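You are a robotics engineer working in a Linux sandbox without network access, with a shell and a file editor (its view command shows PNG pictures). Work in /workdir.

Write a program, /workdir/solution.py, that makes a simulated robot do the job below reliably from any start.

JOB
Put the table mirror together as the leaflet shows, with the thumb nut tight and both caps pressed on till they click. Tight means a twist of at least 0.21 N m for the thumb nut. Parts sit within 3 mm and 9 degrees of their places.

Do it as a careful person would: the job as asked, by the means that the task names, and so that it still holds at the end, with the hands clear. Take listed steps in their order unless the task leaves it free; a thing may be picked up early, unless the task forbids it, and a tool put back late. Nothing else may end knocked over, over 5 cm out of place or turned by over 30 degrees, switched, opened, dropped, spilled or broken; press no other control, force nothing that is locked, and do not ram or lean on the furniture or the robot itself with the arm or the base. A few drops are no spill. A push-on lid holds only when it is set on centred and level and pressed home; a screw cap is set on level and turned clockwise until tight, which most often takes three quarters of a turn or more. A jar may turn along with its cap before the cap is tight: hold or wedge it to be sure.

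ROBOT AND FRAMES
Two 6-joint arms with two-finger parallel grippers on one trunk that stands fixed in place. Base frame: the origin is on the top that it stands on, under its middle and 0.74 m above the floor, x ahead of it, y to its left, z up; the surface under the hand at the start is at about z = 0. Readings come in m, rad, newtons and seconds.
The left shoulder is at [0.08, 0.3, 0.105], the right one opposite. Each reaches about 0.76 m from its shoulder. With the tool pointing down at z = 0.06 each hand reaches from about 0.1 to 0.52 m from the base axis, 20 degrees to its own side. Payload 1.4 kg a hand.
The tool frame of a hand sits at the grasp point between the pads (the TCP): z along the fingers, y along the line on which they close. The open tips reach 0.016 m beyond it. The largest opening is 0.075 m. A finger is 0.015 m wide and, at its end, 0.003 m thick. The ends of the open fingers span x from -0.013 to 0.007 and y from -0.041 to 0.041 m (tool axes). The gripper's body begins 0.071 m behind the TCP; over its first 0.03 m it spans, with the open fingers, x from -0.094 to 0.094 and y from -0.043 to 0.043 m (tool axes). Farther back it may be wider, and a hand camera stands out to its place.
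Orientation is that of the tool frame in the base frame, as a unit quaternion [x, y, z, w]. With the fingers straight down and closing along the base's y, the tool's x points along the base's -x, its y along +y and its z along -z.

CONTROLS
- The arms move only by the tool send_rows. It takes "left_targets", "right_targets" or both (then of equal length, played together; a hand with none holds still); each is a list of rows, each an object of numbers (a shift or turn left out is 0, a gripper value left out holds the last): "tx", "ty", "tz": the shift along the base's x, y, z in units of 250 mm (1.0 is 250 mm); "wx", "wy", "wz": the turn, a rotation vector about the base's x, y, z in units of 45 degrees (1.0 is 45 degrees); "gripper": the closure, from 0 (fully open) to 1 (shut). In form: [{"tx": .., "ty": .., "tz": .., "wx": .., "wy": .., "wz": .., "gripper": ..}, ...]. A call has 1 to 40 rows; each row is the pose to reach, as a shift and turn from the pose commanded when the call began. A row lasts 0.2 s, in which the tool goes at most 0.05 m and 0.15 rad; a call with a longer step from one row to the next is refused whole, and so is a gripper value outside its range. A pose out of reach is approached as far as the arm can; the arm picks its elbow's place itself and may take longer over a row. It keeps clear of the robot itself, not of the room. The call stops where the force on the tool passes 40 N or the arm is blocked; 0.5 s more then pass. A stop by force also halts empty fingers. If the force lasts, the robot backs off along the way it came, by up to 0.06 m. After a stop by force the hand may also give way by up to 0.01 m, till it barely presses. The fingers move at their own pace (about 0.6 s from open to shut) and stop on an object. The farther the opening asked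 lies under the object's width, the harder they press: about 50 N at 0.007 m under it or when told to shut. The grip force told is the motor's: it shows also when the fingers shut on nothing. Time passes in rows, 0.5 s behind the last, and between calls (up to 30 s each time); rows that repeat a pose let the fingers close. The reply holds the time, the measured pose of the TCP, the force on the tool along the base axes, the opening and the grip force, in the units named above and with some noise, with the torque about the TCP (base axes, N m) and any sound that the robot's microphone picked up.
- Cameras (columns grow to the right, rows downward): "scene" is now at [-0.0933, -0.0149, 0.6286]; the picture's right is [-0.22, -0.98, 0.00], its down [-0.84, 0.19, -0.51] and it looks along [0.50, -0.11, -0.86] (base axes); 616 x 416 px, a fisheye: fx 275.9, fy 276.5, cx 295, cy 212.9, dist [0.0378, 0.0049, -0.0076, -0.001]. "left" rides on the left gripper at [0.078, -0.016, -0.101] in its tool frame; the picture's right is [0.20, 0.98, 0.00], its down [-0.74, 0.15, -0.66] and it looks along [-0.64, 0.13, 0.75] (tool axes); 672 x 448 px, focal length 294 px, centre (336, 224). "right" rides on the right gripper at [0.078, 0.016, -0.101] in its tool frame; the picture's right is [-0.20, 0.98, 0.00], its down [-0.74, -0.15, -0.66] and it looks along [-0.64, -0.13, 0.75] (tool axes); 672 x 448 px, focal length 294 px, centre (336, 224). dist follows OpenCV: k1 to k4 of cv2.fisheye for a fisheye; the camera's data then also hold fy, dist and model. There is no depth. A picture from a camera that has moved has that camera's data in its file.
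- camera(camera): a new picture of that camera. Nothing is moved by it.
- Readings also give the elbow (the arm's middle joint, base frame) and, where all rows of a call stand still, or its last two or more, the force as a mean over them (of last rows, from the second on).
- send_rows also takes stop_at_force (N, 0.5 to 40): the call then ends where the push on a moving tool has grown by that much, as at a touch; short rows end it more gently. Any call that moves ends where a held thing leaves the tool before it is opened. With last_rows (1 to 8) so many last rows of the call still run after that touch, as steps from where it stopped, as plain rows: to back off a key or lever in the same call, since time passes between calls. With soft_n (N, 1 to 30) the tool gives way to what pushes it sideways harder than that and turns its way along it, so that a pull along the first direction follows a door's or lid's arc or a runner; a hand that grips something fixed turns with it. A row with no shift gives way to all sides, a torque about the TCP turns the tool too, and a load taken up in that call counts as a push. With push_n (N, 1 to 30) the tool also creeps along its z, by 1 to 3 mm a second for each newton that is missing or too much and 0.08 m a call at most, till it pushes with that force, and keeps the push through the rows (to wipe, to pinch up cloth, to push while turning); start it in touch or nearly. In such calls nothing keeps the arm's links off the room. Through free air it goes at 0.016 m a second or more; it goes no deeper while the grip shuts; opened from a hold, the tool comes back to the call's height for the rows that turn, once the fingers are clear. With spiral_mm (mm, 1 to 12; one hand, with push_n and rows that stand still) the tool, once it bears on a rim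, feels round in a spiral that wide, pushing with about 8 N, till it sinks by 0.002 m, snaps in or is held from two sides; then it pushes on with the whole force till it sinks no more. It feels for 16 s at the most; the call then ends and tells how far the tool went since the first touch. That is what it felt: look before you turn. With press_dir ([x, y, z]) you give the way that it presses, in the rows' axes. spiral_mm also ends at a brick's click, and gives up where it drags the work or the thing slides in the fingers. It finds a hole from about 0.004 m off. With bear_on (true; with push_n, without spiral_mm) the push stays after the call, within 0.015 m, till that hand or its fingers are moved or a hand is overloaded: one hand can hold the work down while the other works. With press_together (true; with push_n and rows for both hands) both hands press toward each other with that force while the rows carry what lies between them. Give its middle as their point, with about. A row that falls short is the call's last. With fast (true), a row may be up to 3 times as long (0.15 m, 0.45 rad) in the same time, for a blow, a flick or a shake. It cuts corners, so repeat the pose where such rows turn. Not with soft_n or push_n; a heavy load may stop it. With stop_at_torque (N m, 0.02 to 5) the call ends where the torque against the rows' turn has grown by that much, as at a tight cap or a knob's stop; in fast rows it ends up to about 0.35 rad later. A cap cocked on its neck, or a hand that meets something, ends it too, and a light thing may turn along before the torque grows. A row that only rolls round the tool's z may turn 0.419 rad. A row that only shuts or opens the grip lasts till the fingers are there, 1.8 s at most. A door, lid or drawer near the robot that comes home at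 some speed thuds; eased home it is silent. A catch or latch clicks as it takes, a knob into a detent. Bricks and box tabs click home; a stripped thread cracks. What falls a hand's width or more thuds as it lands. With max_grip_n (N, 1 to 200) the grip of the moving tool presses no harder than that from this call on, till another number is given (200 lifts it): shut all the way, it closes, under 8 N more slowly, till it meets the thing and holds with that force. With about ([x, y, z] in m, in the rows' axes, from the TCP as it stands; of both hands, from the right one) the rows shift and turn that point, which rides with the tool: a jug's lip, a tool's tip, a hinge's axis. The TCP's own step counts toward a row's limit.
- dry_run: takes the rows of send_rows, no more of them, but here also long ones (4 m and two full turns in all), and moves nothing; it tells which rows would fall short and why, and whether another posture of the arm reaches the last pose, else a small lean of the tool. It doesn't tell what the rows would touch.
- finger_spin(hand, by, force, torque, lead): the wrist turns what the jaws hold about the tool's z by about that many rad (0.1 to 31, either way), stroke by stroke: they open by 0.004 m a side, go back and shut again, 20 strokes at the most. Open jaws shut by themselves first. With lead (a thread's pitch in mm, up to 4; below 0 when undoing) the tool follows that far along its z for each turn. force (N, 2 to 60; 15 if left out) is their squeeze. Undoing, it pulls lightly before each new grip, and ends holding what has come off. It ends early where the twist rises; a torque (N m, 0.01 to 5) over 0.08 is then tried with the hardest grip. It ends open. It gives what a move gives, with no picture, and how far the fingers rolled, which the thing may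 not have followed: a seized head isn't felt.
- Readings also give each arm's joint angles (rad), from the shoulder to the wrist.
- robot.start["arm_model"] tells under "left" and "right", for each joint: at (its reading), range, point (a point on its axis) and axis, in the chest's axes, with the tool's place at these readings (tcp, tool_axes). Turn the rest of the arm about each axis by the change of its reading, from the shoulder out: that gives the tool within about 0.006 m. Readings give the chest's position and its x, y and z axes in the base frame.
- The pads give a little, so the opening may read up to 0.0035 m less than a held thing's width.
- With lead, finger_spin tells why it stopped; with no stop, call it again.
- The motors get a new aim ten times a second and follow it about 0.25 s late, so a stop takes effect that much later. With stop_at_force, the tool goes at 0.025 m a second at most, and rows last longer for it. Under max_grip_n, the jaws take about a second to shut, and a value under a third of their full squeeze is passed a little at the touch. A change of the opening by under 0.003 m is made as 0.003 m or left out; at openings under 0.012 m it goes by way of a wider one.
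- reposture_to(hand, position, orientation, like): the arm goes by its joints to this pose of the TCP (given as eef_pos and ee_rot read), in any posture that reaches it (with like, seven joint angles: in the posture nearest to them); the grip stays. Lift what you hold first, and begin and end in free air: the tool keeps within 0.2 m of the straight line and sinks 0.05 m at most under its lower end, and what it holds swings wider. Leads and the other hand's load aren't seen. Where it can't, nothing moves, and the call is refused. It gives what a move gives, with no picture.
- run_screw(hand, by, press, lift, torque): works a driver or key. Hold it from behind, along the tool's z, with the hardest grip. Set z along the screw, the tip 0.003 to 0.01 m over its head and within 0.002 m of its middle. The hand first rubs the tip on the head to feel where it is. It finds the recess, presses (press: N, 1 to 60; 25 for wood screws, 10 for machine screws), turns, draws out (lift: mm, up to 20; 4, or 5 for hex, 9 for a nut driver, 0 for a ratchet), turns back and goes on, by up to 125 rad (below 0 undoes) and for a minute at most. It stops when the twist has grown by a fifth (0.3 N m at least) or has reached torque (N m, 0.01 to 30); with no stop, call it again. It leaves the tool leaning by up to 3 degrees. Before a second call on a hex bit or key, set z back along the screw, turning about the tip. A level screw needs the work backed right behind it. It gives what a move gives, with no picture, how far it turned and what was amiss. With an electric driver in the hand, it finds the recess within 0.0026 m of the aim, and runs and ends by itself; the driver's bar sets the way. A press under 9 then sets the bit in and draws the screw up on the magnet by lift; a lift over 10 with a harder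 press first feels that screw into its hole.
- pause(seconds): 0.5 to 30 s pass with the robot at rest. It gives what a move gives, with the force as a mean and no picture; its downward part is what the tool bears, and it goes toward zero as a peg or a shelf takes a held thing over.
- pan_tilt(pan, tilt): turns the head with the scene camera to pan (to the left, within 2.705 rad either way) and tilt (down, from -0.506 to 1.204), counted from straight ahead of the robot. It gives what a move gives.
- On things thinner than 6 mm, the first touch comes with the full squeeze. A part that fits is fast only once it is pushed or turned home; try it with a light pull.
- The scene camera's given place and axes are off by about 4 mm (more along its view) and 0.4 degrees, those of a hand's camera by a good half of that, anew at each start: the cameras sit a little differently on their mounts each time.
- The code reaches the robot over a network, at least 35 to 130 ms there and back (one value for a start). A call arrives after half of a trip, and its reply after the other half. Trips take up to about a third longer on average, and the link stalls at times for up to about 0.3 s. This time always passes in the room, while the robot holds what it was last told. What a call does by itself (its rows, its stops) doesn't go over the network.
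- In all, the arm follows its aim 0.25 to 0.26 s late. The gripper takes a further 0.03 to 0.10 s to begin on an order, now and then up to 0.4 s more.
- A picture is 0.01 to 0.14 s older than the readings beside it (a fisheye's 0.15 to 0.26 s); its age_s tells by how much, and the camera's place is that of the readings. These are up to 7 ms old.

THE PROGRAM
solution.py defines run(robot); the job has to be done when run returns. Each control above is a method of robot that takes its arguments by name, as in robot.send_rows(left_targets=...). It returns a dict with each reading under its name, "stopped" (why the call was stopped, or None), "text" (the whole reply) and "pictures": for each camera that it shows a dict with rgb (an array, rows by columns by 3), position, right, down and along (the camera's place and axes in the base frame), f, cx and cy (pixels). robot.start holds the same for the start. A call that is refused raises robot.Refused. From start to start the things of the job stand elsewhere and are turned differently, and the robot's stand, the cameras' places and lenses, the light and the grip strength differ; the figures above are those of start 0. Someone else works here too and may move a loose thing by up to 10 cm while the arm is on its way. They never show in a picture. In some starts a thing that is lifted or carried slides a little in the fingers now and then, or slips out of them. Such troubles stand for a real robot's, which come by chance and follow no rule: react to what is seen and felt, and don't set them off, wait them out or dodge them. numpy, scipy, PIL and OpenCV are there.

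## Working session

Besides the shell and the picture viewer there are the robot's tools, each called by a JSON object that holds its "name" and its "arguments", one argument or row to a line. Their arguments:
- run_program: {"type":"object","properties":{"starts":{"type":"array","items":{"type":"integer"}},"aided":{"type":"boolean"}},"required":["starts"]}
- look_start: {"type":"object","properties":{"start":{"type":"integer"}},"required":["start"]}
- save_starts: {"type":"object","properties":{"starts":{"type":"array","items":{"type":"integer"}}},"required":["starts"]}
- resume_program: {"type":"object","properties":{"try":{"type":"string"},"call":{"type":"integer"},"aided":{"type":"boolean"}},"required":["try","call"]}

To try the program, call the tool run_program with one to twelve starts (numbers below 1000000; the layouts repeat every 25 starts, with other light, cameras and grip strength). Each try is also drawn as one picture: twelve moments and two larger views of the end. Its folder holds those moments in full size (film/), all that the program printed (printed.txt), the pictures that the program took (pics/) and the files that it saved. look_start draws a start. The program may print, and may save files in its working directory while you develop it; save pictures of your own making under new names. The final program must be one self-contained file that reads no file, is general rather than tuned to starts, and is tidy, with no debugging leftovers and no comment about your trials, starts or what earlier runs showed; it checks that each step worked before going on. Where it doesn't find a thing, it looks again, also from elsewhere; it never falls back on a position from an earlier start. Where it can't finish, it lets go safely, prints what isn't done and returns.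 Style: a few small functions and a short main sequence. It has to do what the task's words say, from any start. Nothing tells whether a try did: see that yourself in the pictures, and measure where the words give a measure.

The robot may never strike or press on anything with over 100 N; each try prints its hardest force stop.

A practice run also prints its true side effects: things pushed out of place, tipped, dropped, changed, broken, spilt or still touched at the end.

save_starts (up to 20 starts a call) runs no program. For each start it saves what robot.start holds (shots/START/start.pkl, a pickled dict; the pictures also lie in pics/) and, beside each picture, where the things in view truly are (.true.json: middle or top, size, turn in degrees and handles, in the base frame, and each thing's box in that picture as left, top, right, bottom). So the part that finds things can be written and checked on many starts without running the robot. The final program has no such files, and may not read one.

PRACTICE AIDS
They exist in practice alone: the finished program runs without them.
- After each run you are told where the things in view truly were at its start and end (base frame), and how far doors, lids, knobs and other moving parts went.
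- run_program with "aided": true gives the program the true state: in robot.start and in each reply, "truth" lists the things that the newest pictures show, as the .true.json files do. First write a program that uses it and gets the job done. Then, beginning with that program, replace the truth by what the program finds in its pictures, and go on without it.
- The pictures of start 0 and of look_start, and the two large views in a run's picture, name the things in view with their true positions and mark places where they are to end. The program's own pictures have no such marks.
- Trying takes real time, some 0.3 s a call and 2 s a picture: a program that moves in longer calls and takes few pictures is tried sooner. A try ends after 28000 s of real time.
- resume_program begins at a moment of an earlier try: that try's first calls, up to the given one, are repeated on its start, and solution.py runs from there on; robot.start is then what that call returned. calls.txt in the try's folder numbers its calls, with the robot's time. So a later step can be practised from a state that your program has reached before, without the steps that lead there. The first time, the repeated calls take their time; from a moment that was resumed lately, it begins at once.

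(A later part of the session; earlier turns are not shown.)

```bash
cd /workdir && cat dev.py exp.py exp4.py exp5.py exp6.py t_det.py t_site.py
```

```text
import pickle,time
from PIL import Image
np.set_printoptions(precision=2,suppress=True,linewidth=170)
def truth_objs(truth):
    out={}; posts=[]; cnt={}
    for t in truth:
        n=t['name'].split()[-1]; c=np.array(t['centre'],float); R=Z*t['yaw']*DEG
        if n!='mirror': c[2]=0.008 if n=='post' else 0
        else: c[2]=0.080; out['rack']=frame([c[0],c[1],0],R)
        if n=='post': posts.append(c); Rp=R
        if n in('post','cap'): cnt[n]=cnt.get(n,0)+1; n=f'{n} {cnt[n]}'
        out[n]=frame(c,R)
    if len(posts)==2: out['holder']=frame([*np.mean(posts,0)[:2],0],Rp)
    return out
def overlay(view,names=None,sc=2,extra={}):
    im=cv2.resize(view.rgb.astype(np.uint8),None,fx=sc,fy=sc,interpolation=cv2.INTER_CUBIC)
    for n,T in {**view.things,**extra}.items():
        if n.split()[0] in('palm','finger') or (names and n not in names): continue
        P,N,rim=view.outline(n,T)
        for u,r in zip(view.project(carry(T,P)),rim):
            x,y=((u+0.5)*sc-0.5).round().astype(int); cv2.rectangle(im,(x,y),(x+(sc>2),y+(sc>2)),(0,255,0) if r else (255,0,255),-1)
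    return im
def from_truth(w,things,noise=None):
    b=w.belief
    for n,T in truth_objs(things).items():
        sy=shape_of(n).symmetry; s=spread([3,3,0.1],[0.1,0.1,{12:10,4:30}.get(sy,3)])
        if n.startswith('post'): s=spread([3,3,0.3],[2,2,3])
        if n=='mirror': s=spread([3,3,0.3],[1.5,0.3,3])
        b.define(n,T,s); w.parts.append(n)
    places=np.array([T[:3,3] for T in w.poses().values()]+[a.start_tool[:3,3] for a in w.arms.values()]+[(-0.1,0.35,0),(-0.1,-0.35,0)])
    w.walls=Room.walls(b.pose('leaflet'),places)
import threading,os,sys
T00=time.time()
def watchdog(sec):
    def bye(): print('WATCHDOG',flush=True); os._exit(1)
    t=threading.Timer(sec,bye); t.daemon=True; t.start()
def log(*a):
    out=[]
    for x in a:
        if isinstance(x,np.ndarray) and x.shape==(6,): x=(x*np.r_[[1e3]*3,[1/DEG]*3]).round(1)
        out.append(x)
    print(f'[{Proxy.n}]',*out,flush=True)
class Proxy:
    n=0
    def __init__(s,robot): s.r=robot; s.start=robot.start; s.Refused=robot.Refused; s.truth=None
    def __getattr__(s,k):
        f=getattr(s.r,k)
        def g(**kw):
            o=f(**kw); Proxy.n+=1
            if o.get('truth'): s.truth=o['truth']
            if k!='camera': s.last=o
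            t=o.get('text','')
            if k not in('camera','dry_run'):
                extra=[l for l in t.split('\n') if l and not re.match(r'(t|left_.*|right_.*|chest.*|head.*|truth.*):',l) and 'joints allow' not in l]
                if o.get('stopped') or extra: log(k,'STOP' if o.get('stopped') else '',o.get('stopped') or '',' | '.join(extra)[:600])
            return o
        return g
def state(w):
    b=w.belief
    return dict(n=Proxy.n,b=(b.value,b.parent,b.rows,b.cov),w={k:v for k,v in w.__dict__.items() if k not in('robot','belief','arms','last_view','last')},arms={s:{k:v for k,v in a.__dict__.items() if k!='belief'} for s,a in w.arms.items()})
def checkpoint(w,label,**extra):
    import gzip; pickle.dump({**state(w),**extra},gzip.open(f'ck_{label}.pkl','wb',1)); log('CHECKPOINT',label)
def restore(robot,path):
    import gzip; d=pickle.load(gzip.open(path)); w=World.__new__(World); w.__dict__.update(d['w']); w.robot=robot; b=w.belief=Belief(); b.value,b.parent,b.rows,b.cov=d['b']; w.arms={}
    for s,v in d['arms'].items(): a=Arm.__new__(Arm); a.__dict__.update(v); a.belief=b; w.arms[s]=b.arms[s]=a
    Proxy.n=d['n']; w.extra=d
    if robot:
        q=[a.q for a in w.arms.values()]
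        if 'left_eef_pos' in robot.start: w.take(robot.start)
        log('restored',[((a.q-x)*1e3).round().tolist() for a,x in zip(w.arms.values(),q)])
    return w
_look,_measure=World.look,World.measure
def measure_(w,view,name):
    r=_measure(w,view,name)
    if r is not None and hasattr(w,'notes'): w.notes.append(f"{'' if r else '!'}{name[:3]}{name[-1] if ' ' in name else ''} {w.last[0]:.2f}/{w.last[1]}")
    return r
def look_(w,camera):
    w.notes=[]; r=_look(w,camera); log('look',camera[0],' '.join(w.notes))
    cv2.imwrite(f'ov_{Proxy.n:03d}.jpg',overlay(w.last_view)[::-1 if camera!='scene' else 1,::-1 if camera!='scene' else 1,::-1],[1,88]); return r
World.look,World.measure=look_,measure_

_follow=World.follow
def follow_(w,arm,path,*a,**k):
    a0,h0,p0=arm.angles(),arm.heading.copy(),arm.pressed.copy(); r=_follow(w,arm,path,*a,**k)
    with open('mov.txt','a') as f: f.write(repr(dict(n=Proxy.n,side=arm.side,press=bool(k.get('press') or p0.any()),a0=a0.round(5).tolist(),goal=np.round(path[-1],5).tolist(),a1=arm.angles().round(5).tolist(),h0=h0.tolist(),h1=arm.heading.tolist(),fr=arm.friction(a0).round(5).tolist(),F=r[arm.side+'_ft_force'],M=r[arm.side+'_moment']))+'\n')
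    return r
World.follow=follow_
def relocate(w,name):
    TO=truth_objs(w.robot.truth); b=w.belief
    c=[T for n,T in TO.items() if kind(n)==kind(name) and all(norm((T-b.pose(o))[:3,3])>0.015 for o in w.parts if o!=name and kind(o)==kind(n))]
    T=min(c,key=lambda T:norm((T-b.pose(name))[:3,3])); log('RELOCATE',name,unframe(T)); b.define(name,T,spread([3,3,0.1],[0.1,0.1,3]))
def option(w,name,costs):
    a,k=np.unravel_index(costs.argmin(),costs.shape); log(name,SIDES[a],'style',k,costs.min()); return w.arms[SIDES[a]],k
def goal_of(w,arm,name,target):
    b=w.belief; now=b.pose(name); n=shape_of(name).symmetry; yaw=unframe(inv(target)@now)[5]
    if n<12: yaw=round(yaw*n/2/np.pi)*2*np.pi/n
    return target@spin(yaw)
def steer(w,arm,name,target,tol=0.3,n=6):
    b=w.belief
    for i in range(n):
        b.loosen(name,spread(0.1,0.1)); w.look(arm.side); g=goal_of(w,arm,name,target()); e=unframe(inv(g)@b.pose(name))
        log('steer',e,'sd',np.sqrt(np.diag(b.doubt('foot',name))))
        if norm(e[:2])<tol*MM and abs(e[2])<1.2*MM and norm(e[3:])<1*DEG or i==n-1: break
        w.glide(arm,g@inv(b.relate(arm.side,name)[0]))
def release(w,arm,name,parent,pose,sigma):
    b=w.belief; w.grip(arm,gape(name)); arm.held=None
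    b.define(name,pose,sigma,parent); door=doorway(w,arm,b.pose(arm.side),name); w.glide(arm,door); w.look(arm.side)
def begin(robot):
    w=World(robot); b=w.belief; from_truth(w,robot.start['truth'])
    for side,arm in w.arms.items():
        v=w.view(side,robot.start['pictures'][side]); v.things={}; log('hand',w.measure(v,'hand '+side),w.last[:2])
    for side,arm in w.arms.items():
        w.travel(arm,PARK); log('park',(arm.angles()-PARK).round(4).tolist())
    for side,arm in w.arms.items():
        for k in (1,-1,1,-1,1,0): w.follow(arm,[PARK+k*0.025])
        log('drag',arm.drag.round(2).tolist())
    w.look('scene')
    return w
def fetch(w,name,step=None):
    b=w.belief; step=step or name; seat=lambda:b.pose('foot')@seat_of(step); room=Room(w,w.poses(name))
    arm,k=option(w,name,pick_efforts(w,name,b.pose(name),room)+seat_efforts(w,step,seat(),room))
    for a in w.arms.values():
        if a is not arm and norm(a.angles()-PARK)>0.1: w.travel(a,PARK)
    pick(w,arm,name,k); top=SEATS[step][2]*MM
    tool=best_tool(w,arm,name,k,seat(),top+HOVER,room); w.travel(arm,arm.solve(frame(Z*(top+HOVER))@tool))
    b.loosen('foot',spread([1,1,0],[0,0,1]))
    steer(w,arm,name,lambda:frame(Z*(top+0.003))@seat())
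    checkpoint(w,step.replace(' ','')+'_above'); return arm
def descend(w,arm,name,step,zs):
    b=w.belief; g=goal_of(w,arm,name,b.pose('foot')@seat_of(step))
    for z in zs:
        z=z*MM; w.glide(arm,frame(Z*z)@g@inv(b.relate(arm.side,name)[0]),pace=0.004,press=True); e=unframe(inv(g)@b.pose(name)); log('insert',round(z*1e3),e,w.robot.last[arm.side+'_ft_force'])
        if e[2]-z>0.006: break
    w.look(arm.side); log('seen',unframe(inv(goal_of(w,arm,name,b.pose('foot')@seat_of(step)))@b.pose(name)))

def rest(w,arm,name,step):
    b=w.belief; n=shape_of(name).symmetry; pose=inv(b.pose('foot'))@goal_of(w,arm,name,b.pose('foot')@seat_of(step))
    b.loosen('foot',spread([2,2,0],[0,0,2]))
    release(w,arm,name,'foot',pose,spread(0.4,[0.5,0.5,1 if n<12 else 5])); log('rest',unframe(inv(pose)@b.value[name]))
def move_foot(w):
    b=w.belief; site=choose_site(w); log('site',unframe(site))
    room=Room(w,w.poses('foot'))
    arm,k=option(w,'foot',pick_efforts(w,'foot',b.pose('foot'),room)+pick_efforts(w,'foot',site,room))
    pick(w,arm,'foot',k)
    tool=best_tool(w,arm,'foot',k,site,0.012,room); w.travel(arm,arm.solve(frame(Z*0.012)@tool))
    steer(w,arm,'foot',lambda:frame(Z*0.005)@site,2,2)
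    w.glide(arm,frame(-Z*0.002)@goal_of(w,arm,'foot',site)@inv(b.relate(arm.side,'foot')[0]),pace=0.003); e=unframe(b.pose('foot')); log('down',e)
    release(w,arm,'foot',None,frame(e[:3]*[1,1,0],Z*e[5]),spread([2,2,0.1],[0.1,0.1,2]))
    checkpoint(w,'foot')
def target(w,step):
    b=w.belief
    if step=='mirror':
        p,q=(carry(b.pose(n),np.array([[0,0,0.085]]))[0] for n in ('post 1','post 2')); d=p-q
        p,q=(carry(b.pose(n),np.array([[0,0,0.102]]))[0] for n in ('post 1','post 2')); d=p-q
        return frame((p+q)/2-Z*0.017,Z*np.arctan2(d[1],d[0]))
    if kind(step)=='cap':
        return b.pose(step.replace('cap','post'))@frame(Z*0.094)
    return b.pose('crossbar')@inv(seat_of('crossbar'))@seat_of(step)
def fetch2(w,name,step,hover=3):
    b=w.belief; seat=lambda:target(w,step); room=Room(w,w.poses(name))
    arm,k=option(w,name,pick_efforts(w,name,b.pose(name),room)+seat_efforts(w,step,seat(),room))
    for a in w.arms.values():
        if a is not arm and norm(a.angles()-PARK)>0.1: w.travel(a,PARK)
    pick(w,arm,name,k); top=SEATS[step][2]*MM
    tool=best_tool(w,arm,name,k,seat(),top+HOVER,room); w.travel(arm,arm.solve(frame(Z*(top+HOVER))@tool))
    b.loosen('foot',spread([1,1,0],[0,0,1]))
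    steer(w,arm,name,lambda:frame(Z*(top+hover*MM))@seat(),0.5,5)
    checkpoint(w,step.replace(' ','')+'_above'); return arm
def descend2(w,arm,name,step,zs):
    b=w.belief; g=goal_of(w,arm,name,target(w,step))
    for z in zs:
        z=z*MM; w.glide(arm,frame(Z*z)@g@inv(b.relate(arm.side,name)[0]),pace=0.004,press=True); e=unframe(inv(g)@b.pose(name)); log('insert',round(z*1e3),e,w.robot.last[arm.side+'_ft_force'])
        if e[2]-z>0.007: break
    w.look(arm.side); log('seen',unframe(inv(goal_of(w,arm,name,target(w,step)))@b.pose(name))); return e[2]<0.004
def rest2(w,arm,name,step):
    b=w.belief; pose=inv(b.pose('crossbar'))@goal_of(w,arm,name,target(w,step))
    b.loosen('foot',spread([2,2,0],[0,0,2]))
    release(w,arm,name,'crossbar',pose,spread([0.6,0.6,2],[2,2,2])); log('rest',unframe(inv(pose)@b.value[name]))
    checkpoint(w,step.replace(' ','')+'_in')
def tighten(w,arm,a,c,h):
    b=w.belief; robot=w.robot
    seat=lambda:b.pose('foot')@seat_of('nut'); G=GRASPS['nut'][0][0]
    def turn(hs,ys,step=0.12,**k):
        P=[]
        for h0,h1,a,c in zip(hs,hs[1:],ys,ys[1:]):
            n=int(abs(c-a)/step)+2; P+=list(seat()@frame(Z*np.linspace(h0,h1,n)[1:,None],Z*np.linspace(a,c,n)[1:,None])@G)
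        r=w.follow(arm,arm.solve(np.array(P)),**k); log('turn',round(c/DEG),unframe(inv(seat())@b.pose(arm.side)@inv(G)),r[arm.side+'_ft_force'],r[arm.side+'_moment'],r[arm.side+'_grip_width']); return r
    def relook():
        e=unframe(inv(b.pose('foot'))@b.pose(arm.side)@inv(G))
        b.define('nut',frame(b.value['nut'][2,3]*Z,e[5]*Z),spread([0.2,0.2,1],[0.5,0.5,4]),'foot'); b.loosen('foot',spread([2,2,0],[0,0,4])); b.loosen('crossbar',spread(0,[0,0,3]))
        w.look(arm.side); n=unframe(inv(seat())@b.pose('nut')); log('nut',n,'foot',unframe(b.pose('foot')),'bar',unframe(b.value['crossbar'])); return n
    for i in range(6):
        w.grip(arm,0)
        r=turn([h,h-0.005,h-0.0054],[a,a,c],press=True,stop_at_torque=0.12)
        y=unframe(inv(seat())@b.pose(arm.side)@inv(G))[5]
        turn([h,h],[y,y],opening=gape('nut'))
        n=relook(); h=n[2]
        if r['stopped']: break
        turn([h,h],[c,a])
    a=n[5]+round((-30*DEG-n[5])/(30*DEG))*30*DEG
    turn([h,h],[y,a]); log('j6',arm.q[5]); w.grip(arm,0); checkpoint(w,'snug',a=a,h=h)
    for k in range(25):
        d=0.005+0.0003*k; r=turn([h-d,h-d],[a,a-2*DEG],press=True); a-=2*DEG
        if r['right_moment'][2]>0.42: break
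    y=unframe(inv(seat())@b.pose(arm.side)@inv(G))[5]
    turn([h,h],[y,y],opening=gape('nut')); relook()
    w.glide(arm,doorway(w,arm,b.pose(arm.side),'nut')); w.look(arm.side); checkpoint(w,'nut_done')
def run(robot):
    watchdog(500); robot=Proxy(robot); w=restore(robot,'/workdir/runs/020_start0/ck_cap1_above.pkl'); b=w.belief
    for n in ('cap 1','cap 2'):
        if n=='cap 1':
            arm=w.arms['right']; steer(w,arm,n,lambda:frame(Z*0.012)@target(w,n),0.6,3)
            g=goal_of(w,arm,n,target(w,n)); tool=g@inv(b.relate(arm.side,n)[0])
            for z in list(range(14,32,2))+list(range(28,11,-2)):
                w.glide(arm,frame(Z*z*MM)@tool); e=unframe(inv(tool)@b.pose(arm.side)); log('free',z,((b.pose(arm.side)-tool)[:3,3]*1e3).round(1))
        else: arm=fetch2(w,n,n)
        steer(w,arm,n,lambda:frame(Z*0.0105)@target(w,n),0.6,7)
        g=goal_of(w,arm,n,target(w,n)); tool=g@inv(b.relate(arm.side,n)[0]); q=arm.solve(tool)
        snap=False
        for z in (8,6,4,2,0):
            r=w.glide(arm,frame(Z*z*MM)@tool,pace=0.004,press=True); log('on',z,unframe(inv(g)@b.pose(n)),r[arm.side+'_ft_force']); snap|='snap' in r['text']
            if z in(4,0): w.view(arm.side,robot.camera(camera=arm.side)['pictures'][arm.side])
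        for F in (2,4,6,8,10,12,14,17,20):
            if snap: break
            r=w.follow(arm,[q+arm.give(q,F)],press=True); log('F',F,unframe(inv(g)@b.pose(n)),r[arm.side+'_ft_force']); snap|='snap' in r['text']
        robot.camera(camera=arm.side)
        r=w.follow(arm,[q]); log('relax',unframe(inv(g)@b.pose(n)),r[arm.side+'_ft_force'])
        b.loosen(n,spread(0.5,1)); b.loosen('foot',spread([1,1,0],[0,0,1])); w.look(arm.side); log('seen',unframe(inv(goal_of(w,arm,n,target(w,n)))@b.pose(n)))
        rest2(w,arm,n,n)
def run(robot):
    watchdog(300); robot=Proxy(robot); w=World(robot); b=w.belief; out=[]
    def shot(cam):
        r=robot.camera(camera=cam); out.append(dict(cam=cam,pic=r['pictures'][cam],truth=r.get('truth'),last={k:v for k,v in robot.last.items() if k not in('pictures','truth')}))
    w.take(robot.pan_tilt(pan=0,tilt=1.05))
    for side,arm in w.arms.items():
        up=arm.solve(frame(Z*0.025)@b.pose(side))
        w.follow(arm,np.r_[[up],np.linspace(up,PARK,8)])
    for c in('scene','left','right'): shot(c)
    for turns in (((-0.7,0),(-0.6,0)),((0,0),(0.7,0))):
        for (a,r),(side,arm) in zip(turns,w.arms.items()):
            w.follow(arm,np.linspace(arm.angles(),PARK+np.array([a,0.15,0.05,0,0,r]),8))
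        for c in('scene','left','right'): shot(c)
    import gzip; pickle.dump(dict(start=robot.start,shots=out),gzip.open('survey.pkl','wb',1))
import sys,json,gzip,glob
from core import *
exec(open('dev.py').read())
KITS={"holder":{"post 1":frame([0.033,0,0.008]),"post 2":frame([-0.033,0,0.008])},"rack":{"mirror":frame([0,0,0.08])}}
def candidates(w,view,name):
    shape,back=shape_of(name),inv(w.belief.pose(view.camera))
    radius=norm(shape.paint[:,:2],axis=1).max(); step=shape.grain*0.8 if shape.grain>0.0041 else 0.004
    count=int(2*np.pi/shape.symmetry*radius/step/1.5)+1 if shape.symmetry<12 else 1
    grid=np.mgrid[-0.1:0.8:step,-0.6:0.6:step,0:1].reshape(3,-1).T
    grid=grid[view.inside(view.project(carry(back,grid)))&(carry(back,grid)[:,2]>0.03)]
    if 'leaflet' in w.parts: grid=grid[carry(inv(w.belief.pose('leaflet')),grid)[:,1]<0.08]
    kit=KITS.get(name,{}); raters={n:view.rater(n) for n in (name,*kit)}; found=[]
    for turn in spin(np.arange(count)*2*np.pi/shape.symmetry/count):
        places=grid[grid@turn[:3,1]>0.2] if name=='leaflet' else grid
        if not len(places): continue
        shifts=places@back[:3,:3].T; r=raters[name](back@turn,shifts); live=r>0.1
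        if kit: r[live]=(r[live]+np.mean([raters[n](back@turn@T,shifts[live]) for n,T in kit.items()],0)); r/=2
        found+=[(r[k],frame(places[k])@turn) for k in np.argsort(-r)[:60] if r[k]>0.1]
    found.sort(key=lambda f:-f[0]); out=[]
    while found and len(out)<4:
        r,T=found[0]; found=[f for f in found if norm((f[1]-T)[:3,3])>3*step]
        doubt=np.diag(spread([step/MM,step/MM,0.1],[0.1,0.1,min(step/radius/DEG,10)])**2)
        things=view.things; view.things={**things,**{n:back@T@M for n,M in kit.items()}}
        fit=view.fit(name,back@T,doubt,back@T); view.things=things
        share=fit[0] if fit else 0
        out.append((r,share,inv(back)@fit[1] if fit else T,step))
    return out
for s in eval(sys.argv[1]):
    d=pickle.load(gzip.open(glob.glob(f'runs/*_start{s}/survey.pkl')[0]))
    class R: start=d['start']
    th={}
    for t in d['start']['truth']+sum([x['truth'] or [] for x in d['shots']],[]): th[t['name'],round(t['centre'][0]*50),round(t['centre'][1]*50)]=t
    TO=truth_objs(list({(k[0],k[1]//1 if 'cap' in k[0] else 0,k[2] if 'post' in k[0] else 0):v for k,v in th.items()}.values()))
    w=World(R); b=w.belief; x=d['shots'][0]; w.take(x['last']); v=w.view('scene',x['pic']); o=[]; t0=time.time()
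    for n in ('leaflet','foot','rack','holder','crossbar','column','cap 1','cap 2','nut'):
        C=candidates(w,v,n); G=[G for m,G in TO.items() if kind(m)==kind(n) and not any(norm((b.pose(p)-G)[:3,3])<0.02 for p in w.parts if kind(p)==kind(n))]
        err=lambda T:min([norm((T-g)[:2,3]) for g in G]+[9])
        good=[c for c in C if err(c[2])<0.03]; bad=[c for c in C if err(c[2])>0.05]; f=lambda L:'%2.0f,%2.0f'%tuple(np.array(max(L,key=lambda c:c[0]+c[1])[:2])*99) if L else '-----'
        o.append(f"{n[:3]} {f(good)}/{f(bad)}")
        if n=='nut' and bad: o[-1]+=str(max(bad,key=lambda c:c[0]+c[1])[2][:2,3])
        if good:
            T=max(good,key=lambda c:c[0]+c[1])[2]; o[-1]+=f' {err(T)*1e3:2.0f}'
            b.define(n,T,spread([10,10,0.1],[0.1,0.1,{12:10,4:20}.get(shape_of(n).symmetry,5)])); w.parts.append(n)
            for m,M in KITS.get(n,{}).items(): b.define(m,M,spread(0.5,1),n); w.parts.append(m)
            w.arrange(v)
    print(f'{s:2d} {time.time()-t0:.0f}s','|'.join(o))
    cv2.imwrite(f'/tmp/det{s}.png',(overlay(v)*(1+cv2.resize(v.cover(),None,fx=2,fy=2)[...,None]*[0.3,0,0.3])).clip(0,255)[...,::-1])
import sys,json
from core import *
exec(open('dev.py').read())
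for s in eval(sys.argv[1]):
    st=pickle.load(open(f'shots/{s}/start.pkl','rb'))
    class R: start=st
    th=json.load(open(f'shots/{s}/pics/000_scene.true.json'))['things']
    names=[t['name'] for t in th]
    if 'leaflet' not in names: th.append(dict(name='leaflet',centre=[0.61,-0.1,0],yaw=-90))
    if 'thumb nut' not in names: th.append(dict(name='nut',centre=[0.45,-0.35,0],yaw=0))
    if names.count('post cap')<2: th.append(dict(name='cap',centre=[0.48,-0.2,0],yaw=0))
    w=World(R); from_truth(w,th); t=time.time(); room=Room(w,w.poses())
    if s==0: print(w.arms['left'].forward(PARK))
    pk=[bool(room.free(a,PARK[None],14*MM,OPEN,other=PARK)[0]) for a in w.arms.values()]
    picks={n:pick_efforts(w,n,T,Room(w,w.poses(n))) for n,T in w.poses().items() if kind(n) in GRASPS}
    try: site=choose_site(w)
    except Trouble as e: print(s,e,{n:round(least(p),1) for n,p in picks.items()}); continue
    out=[]
    for step in SEATS:
        c=seat_efforts(w,step,site@seat_of(step))+picks[step]; a,k=np.unravel_index(c.argmin(),c.shape); G=GRASPS[kind(step)][k,0]
        out.append(f"{step[:3]} {'LR'[a]}{np.degrees(np.arcsin(-G[2,0])):.0f} {c.min():.1f}" if np.isfinite(c.min()) else f"{step[:3]} relay{'!!' if np.isinf(least(picks[step])) else ''}")
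    print(s,pk,f'{time.time()-t:.1f}s',site[:2,3],f'{unframe(site)[5]/DEG:.0f}','stay' if np.allclose(site,w.belief.pose('foot')) else 'move','|'.join(out))
```

```bash
cd /workdir; ls runs | tail -30; ls start0/pics shots/3
```

```text
007_start5
008_start30
008_start55
009_start30
009_start55
009_start80
010_start0
011_start0
012_start0
013_start0
014_start0
015_start0
016_start0
017_start0
018_start0
019_start0
020_start0
021_start0
022_start1
022_start10
022_start11
022_start12
022_start13
022_start2
022_start3
022_start4
022_start6
022_start7
022_start8
022_start9
shots/3:
pics
start.pkl

start0/pics:
000_left.json
000_left.png
000_right.json
000_right.png
000_scene.json
000_scene.png
```

View /workdir/start0/pics/000_scene.png

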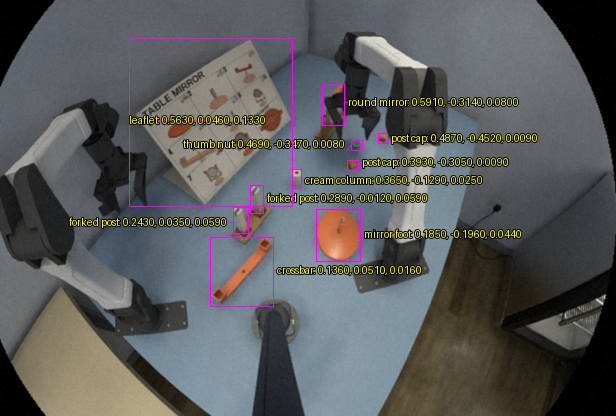

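```bash
cd /workdir && cat dump.py && python dump.py 2>&1 | cut -c1-260 | head -30; python - <<'E'
import pickle,gzip,cv2,numpy as np,glob
ims=[]
for s in (6,9,10,12):
    d=pickle.load(gzip.open(glob.glob(f'runs/*_start{s}/survey.pkl')[0]))
    ims.append(d['shots'][0]['pic']['rgb'])
im=np.vstack([np.hstack(ims[:2]),np.hstack(ims[2:])])
cv2.imwrite('/tmp/a.png',im[...,::-1])
E
```

```text
import json,sys,pickle
for s in range(25):
    try: d=json.load(open(f'shots/{s}/pics/000_scene.true.json'))
    except: continue
    p=pickle.load(open(f'shots/{s}/start.pkl','rb'))
    print(s,'L',p['left_eef_pos'],'R',p['right_eef_pos'],p['head pan, tilt'],p['pictures']['scene']['position'],p['pictures']['scene']['f'],p['pictures']['left']['f'],p['pictures']['right']['f'])
    print('   '+' | '.join(f"{t['name'].split()[-1]} {t['centre'][0]:.2f},{t['centre'][1]:.2f} {t['yaw']:.0f}" for t in d['things']))
0 L [0.3066, 0.2951, 0.1261] R [0.3987, -0.2946, 0.1221] [-0.222, 1.03] [-0.0933 -0.0149  0.6286] 275.9 293.7 293.7
   foot 0.18,-0.20 -16 | column 0.36,-0.13 -31 | crossbar 0.14,0.05 -50 | post 0.24,0.04 -45 | post 0.29,-0.01 -45 | mirror 0.59,-0.31 -45 | nut 0.47,-0.35 -103 | cap 0.49,-0.45 -33 | cap 0.39,-0.30 -77 | leaflet 0.56,0.05 -47
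1 L [0.3063, 0.2947, 0.1202] R [0.3976, -0.2949, 0.1214] [0.096, 1.045] [-0.0929  0.0064  0.6276] 275.9 293.7 293.7
   foot 0.29,-0.17 -162 | column 0.11,0.03 3 | crossbar 0.34,0.06 -43 | post 0.17,0.10 -45 | post 0.22,0.06 -45 | mirror 0.52,-0.24 -45 | nut 0.24,-0.05 114 | cap 0.13,-0.18 119 | cap 0.47,-0.10 -129 | leaflet 0.56,0.03 -46
2 L [0.3027, 0.2947, 0.1436] R [0.3972, -0.2942, 0.1224] [-0.447, 0.892] [-0.0908 -0.0332  0.6387] 275.9 293.7 293.7
   foot 0.43,-0.30 -106 | column 0.24,-0.04 159 | crossbar 0.22,0.22 149 | post 0.24,0.10 -45 | post 0.29,0.06 -45 | mirror 0.59,-0.24 -45 | nut 0.34,-0.18 -111 | cap 0.37,-0.07 -74 | cap 0.54,-0.10 49 | leaflet 0.58,0.09 -42
3 L [0.3058, 0.2955, 0.1396] R [0.3959, -0.2948, 0.1275] [-0.14, 1.176] [-0.1024 -0.0081  0.6194] 275.9 293.7 293.7
   foot 0.34,-0.09 178 | column 0.25,-0.16 121 | crossbar 0.08,-0.09 -117 | post 0.17,0.10 -45 | post 0.22,0.06 -45 | mirror 0.52,-0.24 -45 | nut 0.52,-0.14 -158 | cap 0.27,-0.22 152 | cap 0.31,-0.26 76 | leaflet 0.57,0.02 -51
4 L [0.3057, 0.2946, 0.1186] R [0.3058, -0.2949, 0.1249] [0.321, 0.911] [-0.0882  0.0239  0.6373] 275.9 293.7 293.7
   foot 0.23,-0.11 78 | column 0.34,-0.10 134 | crossbar 0.21,0.22 -30 | post 0.40,0.25 -90 | post 0.40,0.19 -90 | mirror 0.40,-0.24 -90 | nut 0.34,-0.35 -13 | cap 0.23,0.00 -173 | cap 0.41,0.11 -20 | leaflet 0.61,-0.10 -84
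5 L [0.3992, 0.2947, 0.1258] R [0.3064, -0.2954, 0.1248] [-0.031, 1.145] [-0.0996 -0.0019  0.6213] 275.9 293.7 293.7
   foot 0.32,0.07 157 | column 0.46,0.03 91 | crossbar 0.21,0.38 160 | post 0.39,0.25 -90 | post 0.40,0.19 -90 | mirror 0.40,-0.24 -90 | nut 0.35,-0.07 11 | cap 0.32,-0.13 -134 | cap 0.19,0.12 -33 | leaflet 0.64,0.03 -92
6 L [0.3976, 0.2941, 0.1142] R [0.398, -0.2948, 0.1223] [0.099, 0.976] [-0.0885  0.0072  0.6325] 275.9 293.7 293.7
   foot 0.36,-0.22 103 | column 0.12,0.07 -166 | crossbar 0.36,-0.01 47 | post 0.24,0.10 -45 | post 0.29,0.06 -45 | mirror 0.59,-0.24 -45 | nut 0.16,-0.12 -104 | cap 0.50,-0.14 -48 | leaflet 0.63,0.04 -49
7 L [0.3973, 0.2945, 0.1149] R [0.3879, -0.2197, 0.1224] [-0.389, 1.127] [-0.1029 -0.0235  0.6222] 275.9 293.7 293.7
   foot 0.40,-0.09 121 | column 0.26,-0.18 -90 | crossbar 0.26,0.27 -93 | post 0.40,0.15 -90 | post 0.40,0.09 -90 | mirror 0.40,-0.34 -90 | nut 0.27,-0.36 -44 | cap 0.25,-0.01 -54 | leaflet 0.61,-0.10 -88
8 L [0.3972, 0.2944, 0.1143] R [0.3876, -0.2193, 0.122] [0.209, 0.778] [-0.0793  0.0172  0.6478] 275.9 293.7 293.7
   foot 0.34,-0.06 -169 | column 0.23,-0.29 -72 | crossbar 0.16,0.10 -100 | post 0.40,0.15 -90 | post 0.40,0.09 -90 | mirror 0.40,-0.34 -90 | nut 0.30,-0.32 47 | cap 0.46,-0.03 -143 | cap 0.32,-0.23 -97 | leaflet 0.62,-0.09 -88
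9 L [0.3059, 0.2948, 0.1154] R [0.3059, -0.2952, 0.1263] [-0.014, 1.199] [-0.1036 -0.0008  0.6181] 275.9 293.7 293.7
   foot 0.25,-0.12 123 | column 0.10,0.02 -8 | crossbar 0.30,0.39 28 | post 0.40,0.25 -90 | post 0.40,0.19 -90 | mirror 0.40,-0.24 -90 | nut 0.35,0.01 11 | cap 0.23,-0.31 48 | leaflet 0.61,0.02 -92
10 L [0.3976, 0.2948, 0.1132] R [0.3971, -0.295, 0.1213] [-0.454, 1.201] [-0.1094 -0.0247  0.618 ] 275.9 293.7 293.7
   foot 0.31,-0.09 -35 | column 0.19,0.21 80 | crossbar 0.24,0.30 179 | post 0.35,0.20 -90 | post 0.35,0.14 -90 | mirror 0.35,-0.29 -90 | nut 0.49,-0.29 65 | cap 0.22,-0.33 114 | cap 0.18,0.04 -120 | leaflet 0.54,-0.03 -88
11 L [0.3997, 0.2938, 0.1242] R [0.3068, -0.295, 0.1247] [-0.246, 1.119] [-0.0996 -0.0153  0.6228] 275.9 293.7 293.7
   foot 0.28,0.09 -1 | column 0.43,0.35 -113 | crossbar 0.14,0.24 -94 | post 0.39,0.25 -90 | post 0.40,0.19 -90 | mirror 0.40,-0.24 -90 | nut 0.37,-0.04 14 | cap 0.44,0.07 123 | cap 0.33,-0.21 -22 | leaflet 0.59,0.02 -93
12 L [0.3062, 0.2951, 0.1178] R [0.3978, -0.2948, 0.1218] [-0.665, 1.171] [-0.114  -0.0361  0.6197] 275.9 293.7 293.7
   foot 0.43,-0.32 78 | column 0.12,-0.02 166 | crossbar 0.39,0.06 -62 | post 0.24,0.10 -45 | post 0.29,0.06 -45 | mirror 0.59,-0.24 -45 | nut 0.63,-0.19 -99 | cap 0.46,-0.16 144 | cap 0.31,-0.08 10 | leaflet 0.58,0.10 -45
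13 L [0.3059, 0.2946, 0.1258] R [0.3979, -0.2949, 0.1215] [-0.422, 1.187] [-0.107  -0.0238  0.6168] 275.9 293.7 293.7
   foot 0.41,-0.07 -73 | column 0.23,-0.01 54 | crossbar 0.22,-0.18 -12 | post 0.24,0.10 -45 | post 0.29,0.06 -45 | mirror 0.59,-0.24 -45 | nut 0.39,-0.48 69 | cap 0.55,-0.28 -78 | cap 0.51,-0.47 -72 | leaflet 0.56,0.12 -47
14 L [0.3053, 0.2945, 0.1168] R [0.3978, -0.2945, 0.1218] [0.103, 1.201] [-0.1039  0.0057  0.618 ] 275.9 293.7 293.7
   foot 0.38,-0.14 89 | column 0.20,-0.09 -103 | crossbar 0.22,0.03 -36 | post 0.28,0.07 -45 | post 0.33,0.02 -45 | mirror 0.63,-0.28 -45 | nut 0.49,-0.25 161 | cap 0.42,-0.29 -132 | cap 0.72,-0.27 65 | leaflet 0.57,0.10 -47
```

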